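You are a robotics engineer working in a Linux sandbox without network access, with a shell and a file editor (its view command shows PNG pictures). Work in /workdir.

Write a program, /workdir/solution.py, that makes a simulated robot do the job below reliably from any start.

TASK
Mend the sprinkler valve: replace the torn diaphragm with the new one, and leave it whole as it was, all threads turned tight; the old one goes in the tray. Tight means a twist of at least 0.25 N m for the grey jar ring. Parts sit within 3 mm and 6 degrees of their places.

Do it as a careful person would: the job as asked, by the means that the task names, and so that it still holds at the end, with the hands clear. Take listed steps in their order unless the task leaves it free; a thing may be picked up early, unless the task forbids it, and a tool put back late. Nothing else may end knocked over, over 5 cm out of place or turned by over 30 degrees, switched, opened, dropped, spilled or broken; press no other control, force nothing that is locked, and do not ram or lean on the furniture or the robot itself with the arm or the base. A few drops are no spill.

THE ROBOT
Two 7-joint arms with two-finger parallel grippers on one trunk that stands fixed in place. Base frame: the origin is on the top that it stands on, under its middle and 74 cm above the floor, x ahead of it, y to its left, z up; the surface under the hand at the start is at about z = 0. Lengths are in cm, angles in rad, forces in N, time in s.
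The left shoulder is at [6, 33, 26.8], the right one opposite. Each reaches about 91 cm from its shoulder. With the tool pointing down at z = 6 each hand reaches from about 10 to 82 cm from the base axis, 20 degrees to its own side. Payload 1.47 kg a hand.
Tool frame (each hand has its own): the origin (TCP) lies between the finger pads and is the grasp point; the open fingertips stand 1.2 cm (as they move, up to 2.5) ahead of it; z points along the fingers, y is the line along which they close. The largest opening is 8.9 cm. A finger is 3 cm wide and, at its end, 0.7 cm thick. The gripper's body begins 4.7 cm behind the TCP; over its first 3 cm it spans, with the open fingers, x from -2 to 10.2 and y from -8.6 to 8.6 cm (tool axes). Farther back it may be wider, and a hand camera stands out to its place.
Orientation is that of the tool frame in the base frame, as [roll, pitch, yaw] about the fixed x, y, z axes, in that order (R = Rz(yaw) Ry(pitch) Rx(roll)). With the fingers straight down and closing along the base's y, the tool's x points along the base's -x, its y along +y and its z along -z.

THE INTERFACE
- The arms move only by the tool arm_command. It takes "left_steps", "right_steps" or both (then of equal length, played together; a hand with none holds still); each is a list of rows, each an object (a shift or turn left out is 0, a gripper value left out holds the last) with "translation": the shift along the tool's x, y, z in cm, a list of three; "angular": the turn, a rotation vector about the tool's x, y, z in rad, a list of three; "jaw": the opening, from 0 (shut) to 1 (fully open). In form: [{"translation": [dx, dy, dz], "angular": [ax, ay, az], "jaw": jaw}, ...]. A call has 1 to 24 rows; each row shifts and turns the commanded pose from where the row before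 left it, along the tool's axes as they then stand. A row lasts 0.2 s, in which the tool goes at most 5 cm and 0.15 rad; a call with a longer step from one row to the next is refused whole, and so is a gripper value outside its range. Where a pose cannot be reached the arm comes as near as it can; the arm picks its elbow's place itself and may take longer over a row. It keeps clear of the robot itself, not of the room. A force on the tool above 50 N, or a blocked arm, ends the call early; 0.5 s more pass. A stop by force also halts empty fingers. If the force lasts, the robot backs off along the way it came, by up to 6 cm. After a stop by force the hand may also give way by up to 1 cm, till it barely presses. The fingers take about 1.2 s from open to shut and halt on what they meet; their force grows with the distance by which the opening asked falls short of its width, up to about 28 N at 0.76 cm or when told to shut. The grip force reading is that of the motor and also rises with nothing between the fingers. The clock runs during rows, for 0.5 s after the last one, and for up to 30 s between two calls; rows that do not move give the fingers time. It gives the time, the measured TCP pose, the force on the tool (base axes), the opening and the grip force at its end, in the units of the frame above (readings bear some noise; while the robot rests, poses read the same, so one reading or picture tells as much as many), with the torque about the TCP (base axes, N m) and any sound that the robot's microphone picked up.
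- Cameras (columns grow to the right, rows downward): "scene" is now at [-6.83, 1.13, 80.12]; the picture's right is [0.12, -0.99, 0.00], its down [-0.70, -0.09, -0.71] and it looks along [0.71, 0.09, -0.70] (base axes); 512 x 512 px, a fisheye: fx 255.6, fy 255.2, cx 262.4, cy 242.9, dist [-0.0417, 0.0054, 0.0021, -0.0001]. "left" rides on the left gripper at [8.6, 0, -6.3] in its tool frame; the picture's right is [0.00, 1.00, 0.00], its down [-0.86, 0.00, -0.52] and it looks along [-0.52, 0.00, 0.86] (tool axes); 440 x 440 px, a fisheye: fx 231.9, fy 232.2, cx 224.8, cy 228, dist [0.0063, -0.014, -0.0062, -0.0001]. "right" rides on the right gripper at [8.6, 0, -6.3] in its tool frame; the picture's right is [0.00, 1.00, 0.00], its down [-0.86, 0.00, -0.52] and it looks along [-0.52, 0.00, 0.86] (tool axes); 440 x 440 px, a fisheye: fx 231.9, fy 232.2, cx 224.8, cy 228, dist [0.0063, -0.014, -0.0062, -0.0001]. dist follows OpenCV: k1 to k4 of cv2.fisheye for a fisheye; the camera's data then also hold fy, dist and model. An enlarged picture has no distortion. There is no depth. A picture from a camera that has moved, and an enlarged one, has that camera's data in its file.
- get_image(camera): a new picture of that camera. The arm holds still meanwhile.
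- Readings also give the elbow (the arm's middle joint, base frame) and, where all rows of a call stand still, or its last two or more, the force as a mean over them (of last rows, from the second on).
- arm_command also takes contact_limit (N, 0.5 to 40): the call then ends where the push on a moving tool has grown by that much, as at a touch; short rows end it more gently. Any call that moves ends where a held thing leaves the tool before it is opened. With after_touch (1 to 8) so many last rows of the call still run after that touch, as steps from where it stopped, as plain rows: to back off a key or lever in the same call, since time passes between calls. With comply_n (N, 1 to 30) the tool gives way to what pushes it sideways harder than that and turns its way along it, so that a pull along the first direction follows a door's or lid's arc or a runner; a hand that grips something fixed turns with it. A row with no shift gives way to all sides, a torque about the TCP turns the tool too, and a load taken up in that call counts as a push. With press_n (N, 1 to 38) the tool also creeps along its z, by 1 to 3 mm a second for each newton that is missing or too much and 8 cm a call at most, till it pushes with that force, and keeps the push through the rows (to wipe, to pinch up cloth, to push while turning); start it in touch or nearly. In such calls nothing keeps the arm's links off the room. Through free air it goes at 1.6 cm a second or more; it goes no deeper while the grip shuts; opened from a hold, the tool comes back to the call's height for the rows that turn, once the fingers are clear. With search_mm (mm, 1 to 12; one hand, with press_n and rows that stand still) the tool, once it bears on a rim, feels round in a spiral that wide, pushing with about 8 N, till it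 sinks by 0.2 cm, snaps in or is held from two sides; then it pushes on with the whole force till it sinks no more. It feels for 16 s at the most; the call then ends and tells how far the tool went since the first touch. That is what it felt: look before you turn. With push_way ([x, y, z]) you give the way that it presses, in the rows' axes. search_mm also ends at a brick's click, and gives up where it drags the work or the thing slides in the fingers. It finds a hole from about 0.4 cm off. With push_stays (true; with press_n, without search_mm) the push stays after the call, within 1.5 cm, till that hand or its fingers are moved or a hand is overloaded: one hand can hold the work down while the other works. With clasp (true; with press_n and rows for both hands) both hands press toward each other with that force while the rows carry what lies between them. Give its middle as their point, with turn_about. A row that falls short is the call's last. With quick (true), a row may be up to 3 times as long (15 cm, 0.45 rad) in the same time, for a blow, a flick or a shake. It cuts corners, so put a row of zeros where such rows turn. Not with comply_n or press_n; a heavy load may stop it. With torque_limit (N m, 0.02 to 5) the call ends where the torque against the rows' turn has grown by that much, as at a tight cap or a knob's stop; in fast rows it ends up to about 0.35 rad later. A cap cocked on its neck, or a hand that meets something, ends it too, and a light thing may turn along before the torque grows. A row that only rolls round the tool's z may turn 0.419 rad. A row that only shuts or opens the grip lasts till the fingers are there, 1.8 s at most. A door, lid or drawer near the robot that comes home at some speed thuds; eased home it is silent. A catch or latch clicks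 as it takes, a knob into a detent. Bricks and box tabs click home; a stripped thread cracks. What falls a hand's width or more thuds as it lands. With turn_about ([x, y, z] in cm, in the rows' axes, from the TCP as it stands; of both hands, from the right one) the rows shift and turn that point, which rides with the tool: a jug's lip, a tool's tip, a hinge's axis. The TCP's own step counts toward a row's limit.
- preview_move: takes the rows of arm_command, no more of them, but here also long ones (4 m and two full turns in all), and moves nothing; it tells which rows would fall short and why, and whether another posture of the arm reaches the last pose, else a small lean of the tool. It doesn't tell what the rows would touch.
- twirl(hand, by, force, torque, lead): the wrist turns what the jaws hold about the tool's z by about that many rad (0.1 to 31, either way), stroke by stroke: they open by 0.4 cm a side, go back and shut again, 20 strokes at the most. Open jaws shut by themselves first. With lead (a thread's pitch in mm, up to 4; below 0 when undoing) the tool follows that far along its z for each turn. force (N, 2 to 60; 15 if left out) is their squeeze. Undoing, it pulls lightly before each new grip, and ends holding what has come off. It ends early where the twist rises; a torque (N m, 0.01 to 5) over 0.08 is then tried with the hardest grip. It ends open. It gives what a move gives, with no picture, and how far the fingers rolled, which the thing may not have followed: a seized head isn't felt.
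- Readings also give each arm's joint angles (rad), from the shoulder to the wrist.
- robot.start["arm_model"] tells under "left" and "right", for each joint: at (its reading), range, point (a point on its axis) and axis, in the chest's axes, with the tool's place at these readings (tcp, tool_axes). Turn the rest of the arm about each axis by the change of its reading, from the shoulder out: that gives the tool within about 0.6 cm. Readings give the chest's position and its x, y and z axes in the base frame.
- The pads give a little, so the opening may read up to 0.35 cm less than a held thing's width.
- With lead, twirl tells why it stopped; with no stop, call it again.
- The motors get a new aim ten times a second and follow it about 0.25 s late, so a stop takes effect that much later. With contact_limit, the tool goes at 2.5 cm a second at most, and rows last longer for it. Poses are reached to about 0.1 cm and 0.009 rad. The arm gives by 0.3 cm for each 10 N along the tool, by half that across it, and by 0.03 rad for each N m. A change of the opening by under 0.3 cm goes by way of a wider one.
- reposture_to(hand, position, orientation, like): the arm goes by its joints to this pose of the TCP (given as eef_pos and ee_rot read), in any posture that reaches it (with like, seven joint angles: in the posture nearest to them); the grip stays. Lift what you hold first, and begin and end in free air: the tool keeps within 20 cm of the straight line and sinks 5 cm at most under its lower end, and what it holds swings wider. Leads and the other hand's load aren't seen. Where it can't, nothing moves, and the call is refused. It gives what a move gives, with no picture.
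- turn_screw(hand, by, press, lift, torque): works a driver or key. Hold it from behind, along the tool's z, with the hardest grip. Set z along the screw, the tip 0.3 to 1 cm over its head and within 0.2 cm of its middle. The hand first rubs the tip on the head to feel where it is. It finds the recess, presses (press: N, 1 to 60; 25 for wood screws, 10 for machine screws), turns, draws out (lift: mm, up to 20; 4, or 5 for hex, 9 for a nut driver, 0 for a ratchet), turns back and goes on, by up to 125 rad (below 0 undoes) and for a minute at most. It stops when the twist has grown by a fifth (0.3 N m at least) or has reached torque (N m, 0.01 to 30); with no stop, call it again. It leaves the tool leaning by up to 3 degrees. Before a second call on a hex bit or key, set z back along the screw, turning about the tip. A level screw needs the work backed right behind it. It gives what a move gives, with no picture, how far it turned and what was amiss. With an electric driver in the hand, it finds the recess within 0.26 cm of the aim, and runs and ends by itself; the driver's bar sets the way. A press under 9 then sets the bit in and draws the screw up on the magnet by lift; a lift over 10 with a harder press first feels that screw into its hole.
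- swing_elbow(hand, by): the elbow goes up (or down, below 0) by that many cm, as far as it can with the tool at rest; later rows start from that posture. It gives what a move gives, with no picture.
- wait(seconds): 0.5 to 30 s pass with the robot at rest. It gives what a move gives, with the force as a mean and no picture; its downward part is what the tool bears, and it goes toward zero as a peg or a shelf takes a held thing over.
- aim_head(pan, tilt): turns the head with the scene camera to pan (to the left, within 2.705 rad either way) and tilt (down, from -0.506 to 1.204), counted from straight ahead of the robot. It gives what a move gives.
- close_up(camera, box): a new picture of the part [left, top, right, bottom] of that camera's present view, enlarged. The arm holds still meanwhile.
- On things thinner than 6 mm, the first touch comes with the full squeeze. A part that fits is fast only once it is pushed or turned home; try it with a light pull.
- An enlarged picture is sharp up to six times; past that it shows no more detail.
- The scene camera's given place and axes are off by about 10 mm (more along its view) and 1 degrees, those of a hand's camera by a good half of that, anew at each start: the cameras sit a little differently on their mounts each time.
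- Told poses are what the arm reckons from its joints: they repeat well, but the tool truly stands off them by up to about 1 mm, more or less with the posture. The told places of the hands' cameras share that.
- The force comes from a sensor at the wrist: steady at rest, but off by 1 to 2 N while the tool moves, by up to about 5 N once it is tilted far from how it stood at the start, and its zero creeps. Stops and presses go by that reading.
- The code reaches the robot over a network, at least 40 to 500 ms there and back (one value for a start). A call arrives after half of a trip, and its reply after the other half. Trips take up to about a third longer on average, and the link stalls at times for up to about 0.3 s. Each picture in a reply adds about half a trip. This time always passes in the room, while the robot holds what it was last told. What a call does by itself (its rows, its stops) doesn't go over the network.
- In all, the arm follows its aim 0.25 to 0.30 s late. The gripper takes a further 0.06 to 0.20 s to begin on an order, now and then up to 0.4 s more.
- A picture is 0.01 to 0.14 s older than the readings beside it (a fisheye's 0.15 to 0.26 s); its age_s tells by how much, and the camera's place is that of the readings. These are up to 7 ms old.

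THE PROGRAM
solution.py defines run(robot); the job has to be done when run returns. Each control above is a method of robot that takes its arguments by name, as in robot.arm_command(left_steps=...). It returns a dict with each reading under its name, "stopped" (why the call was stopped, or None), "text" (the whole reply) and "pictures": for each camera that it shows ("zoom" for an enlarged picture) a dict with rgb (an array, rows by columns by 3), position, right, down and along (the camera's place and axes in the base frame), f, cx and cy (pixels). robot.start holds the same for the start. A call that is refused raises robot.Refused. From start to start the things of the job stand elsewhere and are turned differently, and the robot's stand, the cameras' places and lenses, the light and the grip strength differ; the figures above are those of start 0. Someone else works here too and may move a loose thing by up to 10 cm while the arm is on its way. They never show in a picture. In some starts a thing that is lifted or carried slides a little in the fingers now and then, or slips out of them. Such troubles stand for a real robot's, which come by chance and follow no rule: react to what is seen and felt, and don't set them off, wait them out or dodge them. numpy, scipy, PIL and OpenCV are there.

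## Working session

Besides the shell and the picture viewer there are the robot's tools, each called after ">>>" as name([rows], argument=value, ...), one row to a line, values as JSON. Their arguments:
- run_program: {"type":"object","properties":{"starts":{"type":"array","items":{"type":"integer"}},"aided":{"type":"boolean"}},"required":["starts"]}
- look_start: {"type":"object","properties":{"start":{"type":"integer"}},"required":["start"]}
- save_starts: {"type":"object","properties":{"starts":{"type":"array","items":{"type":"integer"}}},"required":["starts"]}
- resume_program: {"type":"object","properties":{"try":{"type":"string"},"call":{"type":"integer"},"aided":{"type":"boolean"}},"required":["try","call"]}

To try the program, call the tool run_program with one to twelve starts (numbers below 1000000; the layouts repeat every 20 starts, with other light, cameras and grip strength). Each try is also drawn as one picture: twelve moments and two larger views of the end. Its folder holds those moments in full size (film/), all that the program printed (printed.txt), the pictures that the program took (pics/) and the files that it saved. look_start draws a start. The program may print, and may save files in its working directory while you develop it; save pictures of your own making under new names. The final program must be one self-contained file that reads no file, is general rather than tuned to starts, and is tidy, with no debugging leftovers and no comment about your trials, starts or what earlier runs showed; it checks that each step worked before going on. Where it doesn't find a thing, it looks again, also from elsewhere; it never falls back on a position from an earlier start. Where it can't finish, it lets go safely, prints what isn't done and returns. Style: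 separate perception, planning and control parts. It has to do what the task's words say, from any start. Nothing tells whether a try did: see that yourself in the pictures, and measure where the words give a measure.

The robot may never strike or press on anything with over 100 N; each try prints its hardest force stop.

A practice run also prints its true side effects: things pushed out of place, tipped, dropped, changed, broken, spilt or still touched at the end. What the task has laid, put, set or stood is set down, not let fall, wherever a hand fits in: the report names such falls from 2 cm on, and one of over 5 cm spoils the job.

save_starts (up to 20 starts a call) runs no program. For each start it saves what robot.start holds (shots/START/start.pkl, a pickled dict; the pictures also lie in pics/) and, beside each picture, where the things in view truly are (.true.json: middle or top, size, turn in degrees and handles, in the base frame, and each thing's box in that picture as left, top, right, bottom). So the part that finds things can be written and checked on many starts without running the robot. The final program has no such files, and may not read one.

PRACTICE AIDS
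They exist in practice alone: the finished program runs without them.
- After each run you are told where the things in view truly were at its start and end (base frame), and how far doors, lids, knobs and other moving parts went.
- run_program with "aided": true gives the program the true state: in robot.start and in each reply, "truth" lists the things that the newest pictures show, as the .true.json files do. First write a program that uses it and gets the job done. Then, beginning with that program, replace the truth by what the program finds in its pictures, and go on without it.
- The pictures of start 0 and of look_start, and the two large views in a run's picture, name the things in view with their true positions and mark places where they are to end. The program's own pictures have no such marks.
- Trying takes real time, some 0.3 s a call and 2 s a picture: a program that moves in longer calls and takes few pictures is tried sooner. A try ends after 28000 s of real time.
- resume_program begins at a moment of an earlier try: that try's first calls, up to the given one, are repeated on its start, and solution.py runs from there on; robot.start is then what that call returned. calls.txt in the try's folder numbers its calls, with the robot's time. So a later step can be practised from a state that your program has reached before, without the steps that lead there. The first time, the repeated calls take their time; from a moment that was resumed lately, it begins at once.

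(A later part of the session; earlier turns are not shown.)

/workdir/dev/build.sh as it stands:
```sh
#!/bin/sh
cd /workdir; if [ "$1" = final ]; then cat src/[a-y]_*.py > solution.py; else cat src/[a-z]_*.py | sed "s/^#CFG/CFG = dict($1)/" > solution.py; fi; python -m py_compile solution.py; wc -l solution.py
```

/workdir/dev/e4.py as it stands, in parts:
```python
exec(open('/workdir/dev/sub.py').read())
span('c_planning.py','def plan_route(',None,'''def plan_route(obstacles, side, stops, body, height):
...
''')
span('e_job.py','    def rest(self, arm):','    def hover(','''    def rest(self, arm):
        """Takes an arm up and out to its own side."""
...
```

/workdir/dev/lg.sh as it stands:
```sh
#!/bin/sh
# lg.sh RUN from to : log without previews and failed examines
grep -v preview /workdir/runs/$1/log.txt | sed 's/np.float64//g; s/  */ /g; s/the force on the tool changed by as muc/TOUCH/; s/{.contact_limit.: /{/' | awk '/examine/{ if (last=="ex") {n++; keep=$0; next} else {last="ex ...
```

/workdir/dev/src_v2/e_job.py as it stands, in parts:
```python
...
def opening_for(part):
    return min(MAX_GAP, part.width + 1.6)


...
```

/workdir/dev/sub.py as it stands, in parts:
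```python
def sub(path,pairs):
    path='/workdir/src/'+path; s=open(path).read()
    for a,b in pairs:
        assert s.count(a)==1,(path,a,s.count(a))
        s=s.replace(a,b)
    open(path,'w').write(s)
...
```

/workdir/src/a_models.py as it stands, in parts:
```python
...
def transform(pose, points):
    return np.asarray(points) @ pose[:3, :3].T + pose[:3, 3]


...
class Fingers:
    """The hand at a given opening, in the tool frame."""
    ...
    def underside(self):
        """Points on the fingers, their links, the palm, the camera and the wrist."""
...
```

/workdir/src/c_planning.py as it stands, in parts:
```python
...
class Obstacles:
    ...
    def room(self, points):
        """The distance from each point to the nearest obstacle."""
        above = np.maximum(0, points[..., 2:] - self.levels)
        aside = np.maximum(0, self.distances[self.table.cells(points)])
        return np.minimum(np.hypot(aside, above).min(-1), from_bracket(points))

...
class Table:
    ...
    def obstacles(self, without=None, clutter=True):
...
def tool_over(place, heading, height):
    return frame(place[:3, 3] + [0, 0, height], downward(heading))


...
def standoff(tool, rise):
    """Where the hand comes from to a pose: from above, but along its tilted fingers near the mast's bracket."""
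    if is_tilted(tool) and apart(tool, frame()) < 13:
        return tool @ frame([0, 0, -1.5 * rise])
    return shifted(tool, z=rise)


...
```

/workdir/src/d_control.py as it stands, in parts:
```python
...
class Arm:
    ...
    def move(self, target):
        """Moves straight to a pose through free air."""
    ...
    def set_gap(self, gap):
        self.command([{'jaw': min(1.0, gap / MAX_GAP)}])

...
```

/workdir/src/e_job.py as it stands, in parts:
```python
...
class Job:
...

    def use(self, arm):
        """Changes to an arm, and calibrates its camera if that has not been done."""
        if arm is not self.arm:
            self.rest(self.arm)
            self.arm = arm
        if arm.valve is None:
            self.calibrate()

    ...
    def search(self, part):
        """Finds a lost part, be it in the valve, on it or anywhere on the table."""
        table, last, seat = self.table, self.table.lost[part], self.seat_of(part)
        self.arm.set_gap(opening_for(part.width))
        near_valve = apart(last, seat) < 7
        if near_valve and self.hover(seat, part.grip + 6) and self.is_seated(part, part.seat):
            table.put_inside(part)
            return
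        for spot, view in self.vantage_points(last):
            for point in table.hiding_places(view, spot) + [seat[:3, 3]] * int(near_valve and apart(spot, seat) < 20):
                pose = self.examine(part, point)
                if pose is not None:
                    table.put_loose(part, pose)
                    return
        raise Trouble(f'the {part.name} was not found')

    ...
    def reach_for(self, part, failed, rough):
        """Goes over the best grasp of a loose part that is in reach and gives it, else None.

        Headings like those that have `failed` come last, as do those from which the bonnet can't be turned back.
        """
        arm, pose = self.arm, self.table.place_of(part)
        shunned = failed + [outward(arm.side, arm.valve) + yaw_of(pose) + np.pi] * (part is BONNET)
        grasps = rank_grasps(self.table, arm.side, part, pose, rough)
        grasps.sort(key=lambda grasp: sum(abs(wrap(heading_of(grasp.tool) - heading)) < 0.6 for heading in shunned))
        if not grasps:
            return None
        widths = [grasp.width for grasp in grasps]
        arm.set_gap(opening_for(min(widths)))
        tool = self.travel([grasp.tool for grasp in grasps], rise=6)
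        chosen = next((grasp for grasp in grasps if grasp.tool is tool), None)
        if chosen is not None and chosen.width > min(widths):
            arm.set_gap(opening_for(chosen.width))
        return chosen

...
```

```bash
cd /workdir && sh dev/lg.sh $(ls runs | tail -1) 1 70 160
```

```text
#1 t318.2 survey
#11 t330.2 calibrate
 left [27.37 10.97 0. ] [0.21 0.13 0.49] offset [-0.16 0.02 0. ] told [ 8.62 -0.01 -6.35]
 yaw 92.9 tray [ 25.5 -15. ] new [array([15.4 , 6.95]), array([ 38. , -13.55]), array([35. , 7.5]), array([ 25. , -15.03]), array([7.25, 3.25])] True
#38 t372.8 pick_up new diaphragm
 #41 t378.2 left {} [27.55, 10.93, 10.91] F [0.5, 1.7, -0.2] gap 4.89 the force on the tool passed its limit at 63 N (the readings are from after the stop); the
 !! pick_up Trouble the left arm was stopped on its way
#41 t378.2 pick_up new diaphragm
 #44 t381.5 left {15} [27.54, 10.93, 10.89] F [0.1, -0.2, -0.3] gap 4.89 TOUCH
 !! pick_up Trouble the left arm was stopped on its way
 #46 t383.2 left {15} [27.54, 10.94, 10.88] F [-1.0, -1.1, -0.1] gap 4.89 TOUCH
#46 t383.2 pick_up new diaphragm
 #49 t386.5 left {15} [27.54, 10.95, 10.86] F [-0.1, 0.7, -0.2] gap 4.89 TOUCH
 !! pick_up Trouble the left arm was stopped on its way
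 #51 t388.1 left {15} [27.53, 10.95, 10.86] F [-1.0, -1.7, -0.1] gap 4.89 TOUCH
#51 t388.1 pick_up new diaphragm
 #54 t391.4 left {15} [27.5, 10.95, 10.85] F [0.2, 0.4, -0.3] gap 4.89 TOUCH
 !! pick_up Trouble the left arm was stopped on its way
 #56 t393.2 left {15} [27.49, 10.96, 10.85] F [0.2, 0.1, -0.1] gap 4.89 TOUCH
```

```bash
cd /workdir && grep -n "set_gap" src/e_job.py && python - <<'E'
exec(open('dev/sub.py').read())
sub('e_job.py',[
("""    def use(self, arm):""",'''    def open_for(self, width):
        """Sets the empty fingers for a thing of that width; lifts them first if they would meet something."""
        arm = self.arm
        swept = np.vstack([Fingers(gap).underside() for gap in np.linspace(arm.gap, opening_for(width), 8)])
        if self.table.obstacles().room(transform(arm.aim, swept)).min() < 0.5:
            arm.move(standoff(arm.aim, 4))
        arm.set_gap(opening_for(width))

    def use(self, arm):'''),
("""        self.arm.set_gap(opening_for(part.width))
        near_valve""","""        self.open_for(part.width)
        near_valve"""),
("""        arm.set_gap(opening_for(part.width))
        tools = [tool_over(seat""","""        self.open_for(part.width)
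        tools = [tool_over(seat"""),
("        arm.set_gap(opening_for(min(widths)))\n","        self.open_for(min(widths))\n"),
])
E
sh dev/build.sh "resume=[(15.4,6.95,0),(38.0,-13.55,0),(35.0,7.5,0),(25,-15.03,0.4)]"
```

```text
119:        arm.set_gap(MAX_GAP)
195:        self.arm.set_gap(opening_for(part.width))
250:        arm.set_gap(max(part.squeeze, grasp.width - 0.7) if grasp.kind == SLANTED else part.squeeze)
253:            arm.set_gap(opening_for(grasp.width))
268:        arm.set_gap(opening_for(part.width))
307:        arm.set_gap(opening_for(min(widths)))
311:            arm.set_gap(opening_for(chosen.width))
429:        arm.set_gap(opening_for(RING.width))
437:        arm.set_gap(RING.squeeze)
439:            arm.set_gap(opening_for(RING.width))
460:        self.arm.set_gap(opening_for(RING.width))
2045 solution.py
```

>>> resume_program(try="035_start118", call=181, aided=true)

```text
start 118: the program ran to its end; ended at 799 s after 298 calls; force stops 0; side effects: none; picture: runs/044_start118/film.png
truly, at the start (base frame, cm): new diaphragm middle [11.2, -2.3, 1.6], turned -122.0 degrees; green valve bonnet middle [27.5, 11.0, 11.1], turned -90.0 degrees; grey jar ring middle [27.5, 11.0, 8.7], turned -90.0 degrees; scrap tray top [25.0, -15.1, 0.4], turned 91.0 degrees; valve leaflet middle [47.2, 16.8, 13.3], turned -86.0 degrees; orange grommet middle [33.0, -25.0, 1.9], turned -90.0 degrees; tray middle [25.0, -15.1, 1.2], turned 91.0 degrees; saddle washer middle [27.5, -25.0, 1.7], turned -90.0 degrees; washer board middle [27.5, -25.0, 0.8], turned -90.0 degrees; saddle washer middle [22.0, -25.0, 1.7], turned -90.0 degrees; saddle bolt middle [33.5, -32.5, 1.5], turned -90.0 degrees; saddle bolt middle [33.5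, -38.0, 1.5], turned -90.0 degrees
truly, at the end (base frame, cm): new diaphragm middle [27.5, 11.0, 8.7], turned 144.0 degrees; valve spring middle [27.5, 11.0, 9.6], turned -91.0 degrees; green valve bonnet middle [27.5, 11.0, 11.1], turned -100.0 degrees; grey jar ring middle [27.5, 11.0, 8.7], turned 155.0 degrees; torn diaphragm middle [25.1, -15.0, 2.0], turned -41.0 degrees; scrap tray top [25.0, -15.1, 0.4], turned 91.0 degrees; saddle leaflet middle [55.9, -54.0, 13.3], turned -90.0 degrees; drilled pipe middle [37.6, -54.0, 2.5], turned -90.0 degrees; pipe rest middle [37.5, -54.0, 1.1], turned -90.0 degrees; saddle bolt middle [33.5, -38.0, 1.5], turned -90.0 degrees; saddle bolt middle [33.5, -32.5, 1.5], turned -90.0 degrees; saddle outlet middle [22.5, -73.0, 2.2], turned -90.0 degrees; lower saddle half middle [22.5, -34.5, 1.0], turned -90.0 degrees
The valve is mended and the torn diaphragm is in the tray.
```

```bash
cd /workdir && sh dev/lg.sh $(ls runs | tail -1) 1 50 160
```

```text
#1 t318.2 survey
#11 t330.2 calibrate
 left [27.38 10.96 0. ] [0.2 0.16 0.47] offset [-0.14 0.02 0. ] told [ 8.62 0. -6.35]
 yaw 92.9 tray [ 25.5 -15. ] new [array([15.4 , 6.95]), array([ 38. , -13.55]), array([35. , 7.5]), array([ 25. , -15.03]), array([7.25, 3.25])] True
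#38 t371.4 pick_up new diaphragm
 #47 sight new diaphragm OK 0.68 [6.69 2.19 0. ] d [-0.56 -1.06 0. ] lean 0 TRUE [6.9, 2.2, 1.6] foot 0.0 tilt 0
 #56 sight new diaphragm OK 0.72 [6.67 2.15 0. ] d [-0.01 -0.03 0. ] lean 0 TRUE [6.9, 2.2, 1.6] foot 0.0 tilt 0
 #60 sight new diaphragm OK 0.54 [6.4 2.08 0. ] d [-0.27 -0.08 0. ] lean 0 TRUE [6.9, 2.2, 1.6] foot 0.0 tilt 0
#60 t405.5 take new diaphragm [6.4 2.08 0. ] width 3.48 kind 2
 #63 sight new diaphragm NO 0.37 [6.31 1.92 0. ] d [-0.09 -0.16 0. ] lean 0 TRUE [6.8, 2.1, 1.6] foot 0.0 tilt 1
 kind 2 gap 1.2 tilt -30.0 twist 0.74 elbow [7.8, 29.7, 56.31]
#65 t413.6 set_down [17. -3.5 0. ]
 #73 held new diaphragm slid 0.52 [16.83 -3.3 6.16] d [ 0. 0.11 -0.01] lean 0 TRUE [16.9, -3.4, 7.8] foot 6.1 tilt 2
 #76 t435.9 left {2.5} [16.62, -4.7, 4.39] F [0.1, -0.1, 0.2] gap 1.2 TOUCH
#76 t435.9 release
 tilt -30.0 twist -0.66 elbow [-0.89, 16.4, 50.49]
 #80 sight new diaphragm OK 0.69 [16.95 -3.7 0. ] d [-0.03 -0.1 0. ] lean 0 TRUE [17.1, -3.7, 1.6] foot 0.0 tilt 0
#80 t440.3 pick_up new diaphragm
 #87 sight new diaphragm OK 0.88 [16.93 -3.73 0. ] d [-0.01 -0.03 0. ] lean 0 TRUE [17.1, -3.7, 1.6] foot 0.0 tilt 0
 #91 sight new diaphragm OK 0.76 [16.96 -3.7 0. ] d [0.02 0.03 0. ] lean 0 TRUE [17.1, -3.7, 1.6] foot 0.0 tilt 0
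#91 t455.9 take new diaphragm [16.96 -3.7 0. ] width 1.20 kind 0
 #94 sight new diaphragm OK 0.54 [16.95 -3.68 0. ] d [-0.01 0.02 0. ] lean 0 TRUE [17.1, -3.7, 1.6] foot 0.0 tilt 0
 kind 0 gap 1.2 tilt 0.0 twist -0.14 elbow [5.6, 24.9, 55.39]
#96 t463.1 insert
 #102 held new diaphragm askew 0.75 [27.31 10.93 12.31] d [ 0.04 0.04 -0.11] lean 0 TRUE [27.4, 10.9, 13.8] foot 12.2 tilt 0
 #106 held new diaphragm slid 0.73 [27.52 10.93 8.48] d [ 0. -0. 0.] lean 0 TRUE [27.6, 11.0, 10.0] foot 8.3 tilt 1
#107 t478.3 line_up [27.38 10.96 7.1 ]
 err [-0.01 0.05] z 8.65
 #109 t483.4 left {2.5} [27.52, 10.96, 11.52] F [0.0, 0.1, -0.2] gap 1.17 TOUCH
#109 t483.4 release
 tilt 1.0 twist 0.45 elbow [11.21, 46.0, 53.1]
 #113 sight new diaphragm OK 0.8 [27.4 10.94 7.18] d [ 0.02 -0.02 0.08] lean 0 TRUE [27.5, 11.0, 8.7] foot 7.1 tilt 0
#113 t487.8 pick_up spring
 #119 sight spring OK 0.72 [34.95 7.52 -0. ] d [-0.05 0.02 -0. ] lean 0 TRUE [35.1, 7.6, 1.1] foot 0.0 tilt 0
 #123 sight spring OK 0.78 [34.98 7.51 -0. ] d [ 0.03 -0. 0. ] lean 0 TRUE [35.1, 7.6, 1.1] foot 0.0 tilt 0
#123 t503.9 take spring [34.98 7.51 -0. ] width 1.68 kind 0
 #126 sight spring OK 0.74 [34.97 7.54 0. ] d [-0.01 0.03 0. ] lean 0 TRUE [35.1, 7.6, 1.1] foot 0.0 tilt 0
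 kind 0 gap 1.69 tilt 0.0 twist -1.22 elbow [25.72, 43.39, 46.5]
#128 t512.0 insert
 #134 held spring slid 0.71 [27.29 10.86 13.51] d [ 0. 0.04 -0.01] lean 0 TRUE [27.4, 10.9, 14.5] foot 13.4 tilt 0
 #138 held spring askew 0.74 [27.38 10.94 10.77] d [-0.05 -0. 0.02] lean 0 TRUE [27.5, 11.0, 11.8] foot 10.7 tilt 0
#139 t528.2 line_up [27.38 10.96 8.5 ]
 err [-0.02 -0.01] z 10.76
 #141 t534.1 left {2.5} [27.55, 10.92, 11.57] F [-0.2, 0.1, 0.0] gap 1.69 TOUCH
#141 t534.1 release
 tilt -0.0 twist 0.41 elbow [10.9, 45.1, 53.6]
 #145 sight spring OK 0.72 [27.3 11.03 8.44] d [-0.08 0.07 -0.06] lean 1 TRUE [27.5, 11.0, 9.6] foot 8.5 tilt 0
#145 t538.3 pick_up bonnet
 #151 sight bonnet OK 0.75 [ 37.9 -13.54 0. ] d [-0.1 0.01 0. ] lean 0 TRUE [38.1, -13.5, 2.9] foot 0.0 tilt 0
 #155 sight bonnet NO 0.5 [ 37.87 -13.44 0. ] d [-0.03 0.09 0. ] lean 0 TRUE [38.1, -13.5, 2.9] foot 0.0 tilt 0
```

```bash
cd /workdir && ls runs | tail -3 && sh dev/lg.sh 044_start118 48 110 160; mkdir -p dev/src_v6 && cp src/*.py dev/src_v6/
```

```text
042_start118
043_start118
044_start118
#145 t538.3 pick_up bonnet
 #151 sight bonnet OK 0.75 [ 37.9 -13.54 0. ] d [-0.1 0.01 0. ] lean 0 TRUE [38.1, -13.5, 2.9] foot 0.0 tilt 0
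 #155 sight bonnet NO 0.5 [ 37.87 -13.44 0. ] d [-0.03 0.09 0. ] lean 0 TRUE [38.1, -13.5, 2.9] foot 0.0 tilt 0
 #161 sight bonnet OK 0.71 [ 37.87 -13.55 0. ] d [-0.03 -0.01 0. ] lean 0 TRUE [38.1, -13.5, 2.9] foot 0.0 tilt 0
 #165 sight bonnet OK 0.6 [ 37.87 -13.56 0. ] d [ 0.01 -0.01 0. ] lean 0 TRUE [38.1, -13.5, 2.9] foot 0.0 tilt 0
#165 t567.4 take bonnet [ 37.87 -13.56 0. ] width 2.44 kind 0
 #168 sight bonnet OK 0.6 [ 37.87 -13.57 0. ] d [ 0. -0. 0.] lean 0 TRUE [38.1, -13.5, 2.9] foot 0.0 tilt 0
 kind 0 gap 2.44 tilt 0.0 twist 0.3 elbow [6.81, 9.9, 45.6]
#170 t574.8 insert
 #176 held bonnet askew 0.85 [27.49 10.89 14.05] d [ 0.05 0.02 -0.1 ] lean 0 TRUE [27.6, 10.9, 16.9] foot 14.0 tilt 0
 #180 held bonnet slid 0.84 [27.41 10.98 9.49] d [ 0. -0. -0.] lean 1 TRUE [27.5, 11.0, 12.3] foot 9.5 tilt 0
#181 t591.2 line_up [27.38 10.96 8.35]
 err [0.07 0.03] z 9.45
 #192 t606.8 left {2.5} [27.55, 10.98, 14.2] F [-0.8, 0.2, -0.2] gap 2.44 TOUCH
 #193 t609.6 left {'press_n': 6, 'comply_n': 1} [27.46, 11.03, 13.71] F [0.6, -1.0, 3.7] gap 2.44 
#193 t609.6 release
 tilt -0.0 twist -0.1 elbow [-12.7, 21.49, 46.9]
 #197 sight bonnet OK 0.83 [27.37 11.04 8.32] d [-0.01 0.07 -0.03] lean 0 TRUE [27.5, 11.1, 11.2] foot 8.3 tilt 0
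#197 t614.2 pick_up jar ring
 #200 NOTE low elbow [-21.8, 25.98, 35.01] [15.51, 6.95, 17.43] [-3.138, 0.003, -0.979]
 #203 NOTE low elbow [-22.5, 25.42, 30.51] [15.55, 6.97, 8.48] [-3.14, 0.007, -0.976]
 #205 sight jar ring OK 0.73 [15.37 7.04 -0. ] d [-0.03 0.09 -0. ] lean 0 TRUE [15.5, 7.0, 1.0] foot 0.0 tilt 0
 #207 NOTE low elbow [-21.0, 25.48, 16.6] [15.62, 6.98, 2.45] [3.142, -0.003, -0.976]
 #209 sight jar ring OK 0.76 [15.35 7.04 -0. ] d [-0.02 0. -0. ] lean 0 TRUE [15.5, 7.0, 1.0] foot 0.0 tilt 0
#209 t631.4 take jar ring [15.35 7.04 -0. ] width 5.80 kind 0
 #212 sight jar ring OK 0.79 [15.41 7.08 -0. ] d [ 0.06 0.04 -0. ] lean 0 TRUE [15.6, 7.1, 1.0] foot 0.0 tilt 0
 kind 0 gap 5.85 tilt 0.0 twist -0.7 elbow [-21.02, 25.51, 16.71]
#214 t640.0 insert
 #224 held jar ring askew 0.77 [27.17 11. 17.2 ] d [-0.05 0.02 0.01] lean 0 TRUE [27.3, 11.0, 18.2] foot 17.2 tilt 0
 #228 held jar ring slid 0.76 [27.42 10.96 10.05] d [ 0. -0. 0.] lean 0 TRUE [27.6, 10.9, 11.1] foot 10.1 tilt 0
#229 t663.6 line_up [27.38 10.96 8.45]
 err [ 0.04 -0.02] z 10.04
 #231 t667.6 left {2.5} [27.71, 10.83, 11.72] F [-0.4, 0.2, -0.1] gap 5.85 TOUCH
 #232 t670.4 left {'press_n': 6, 'comply_n': 1} [27.6, 10.85, 10.95] F [0.4, -0.6, 4.0] gap 5.85 
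#232 t670.4 release
 tilt 0.0 twist -0.72 elbow [-12.1, 20.52, 46.9]
 #236 sight jar ring OK 0.62 [27.42 10.91 8.54] d [ 0.04 -0.05 0.09] lean 1 TRUE [27.5, 11.0, 9.5] foot 8.5 tilt 0
#236 t674.9 tighten_ring
 #268 t747.7 left {'torque_limit': 0.12} [27.62, 10.93, 10.27] F [1.3, 0.7, -0.1] gap 5.8 the torque grew by the amount asked; the commanded pose is now the mea
 #272 sight jar ring OK 0.76 [27.34 11.01 7.71] d [-0.04 0.05 0.01] lean 0 TRUE [27.5, 11.0, 8.7] foot 7.7 tilt 0
 #281 t779.0 left {'hand': 'left', 'by': 4, 'force': 30, 'torque': 0.45, 'lead': 2.5} [27.5, 10.95, 10.19] F [-0.5, 0.2, -0.1] gap 7.23 the twist at the wrist r
 #285 sight jar ring OK 0.68 [27.39 10.99 7.74] d [0.01 0.03 0.04] lean 1 TRUE [27.5, 11.0, 8.7] foot 7.7 tilt 0
#285 t783.4 check_tray
#285 t783.4 find_tray
 [ 24.7 -15.4]
 #291 sight torn diaphragm OK 0.89 [ 24.96 -15.07 0.4 ] d [-0.04 -0.04 0. ] lean 0 TRUE [25.1, -15.0, 2.0] foot 0.4 tilt 0
```

```bash
cd /workdir && ls && wc -l src/* && cat dev/build.sh && ls runs | tail -5
```

```text
__pycache__
dev
pics
runs
shots
solution.py
src
start0
   299 src/a_models.py
   395 src/b_perception.py
   374 src/c_planning.py
   221 src/d_control.py
   599 src/e_job.py
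   157 src/z_debug.py
  2045 total
#!/bin/sh
cd /workdir; if [ "$1" = final ]; then cat src/[a-y]_*.py > solution.py; else cat src/[a-z]_*.py | sed "s/^#CFG/CFG = dict($1)/" > solution.py; fi; python -m py_compile solution.py; wc -l solution.py
041_start118
041_start120
042_start118
043_start118
044_start118
```

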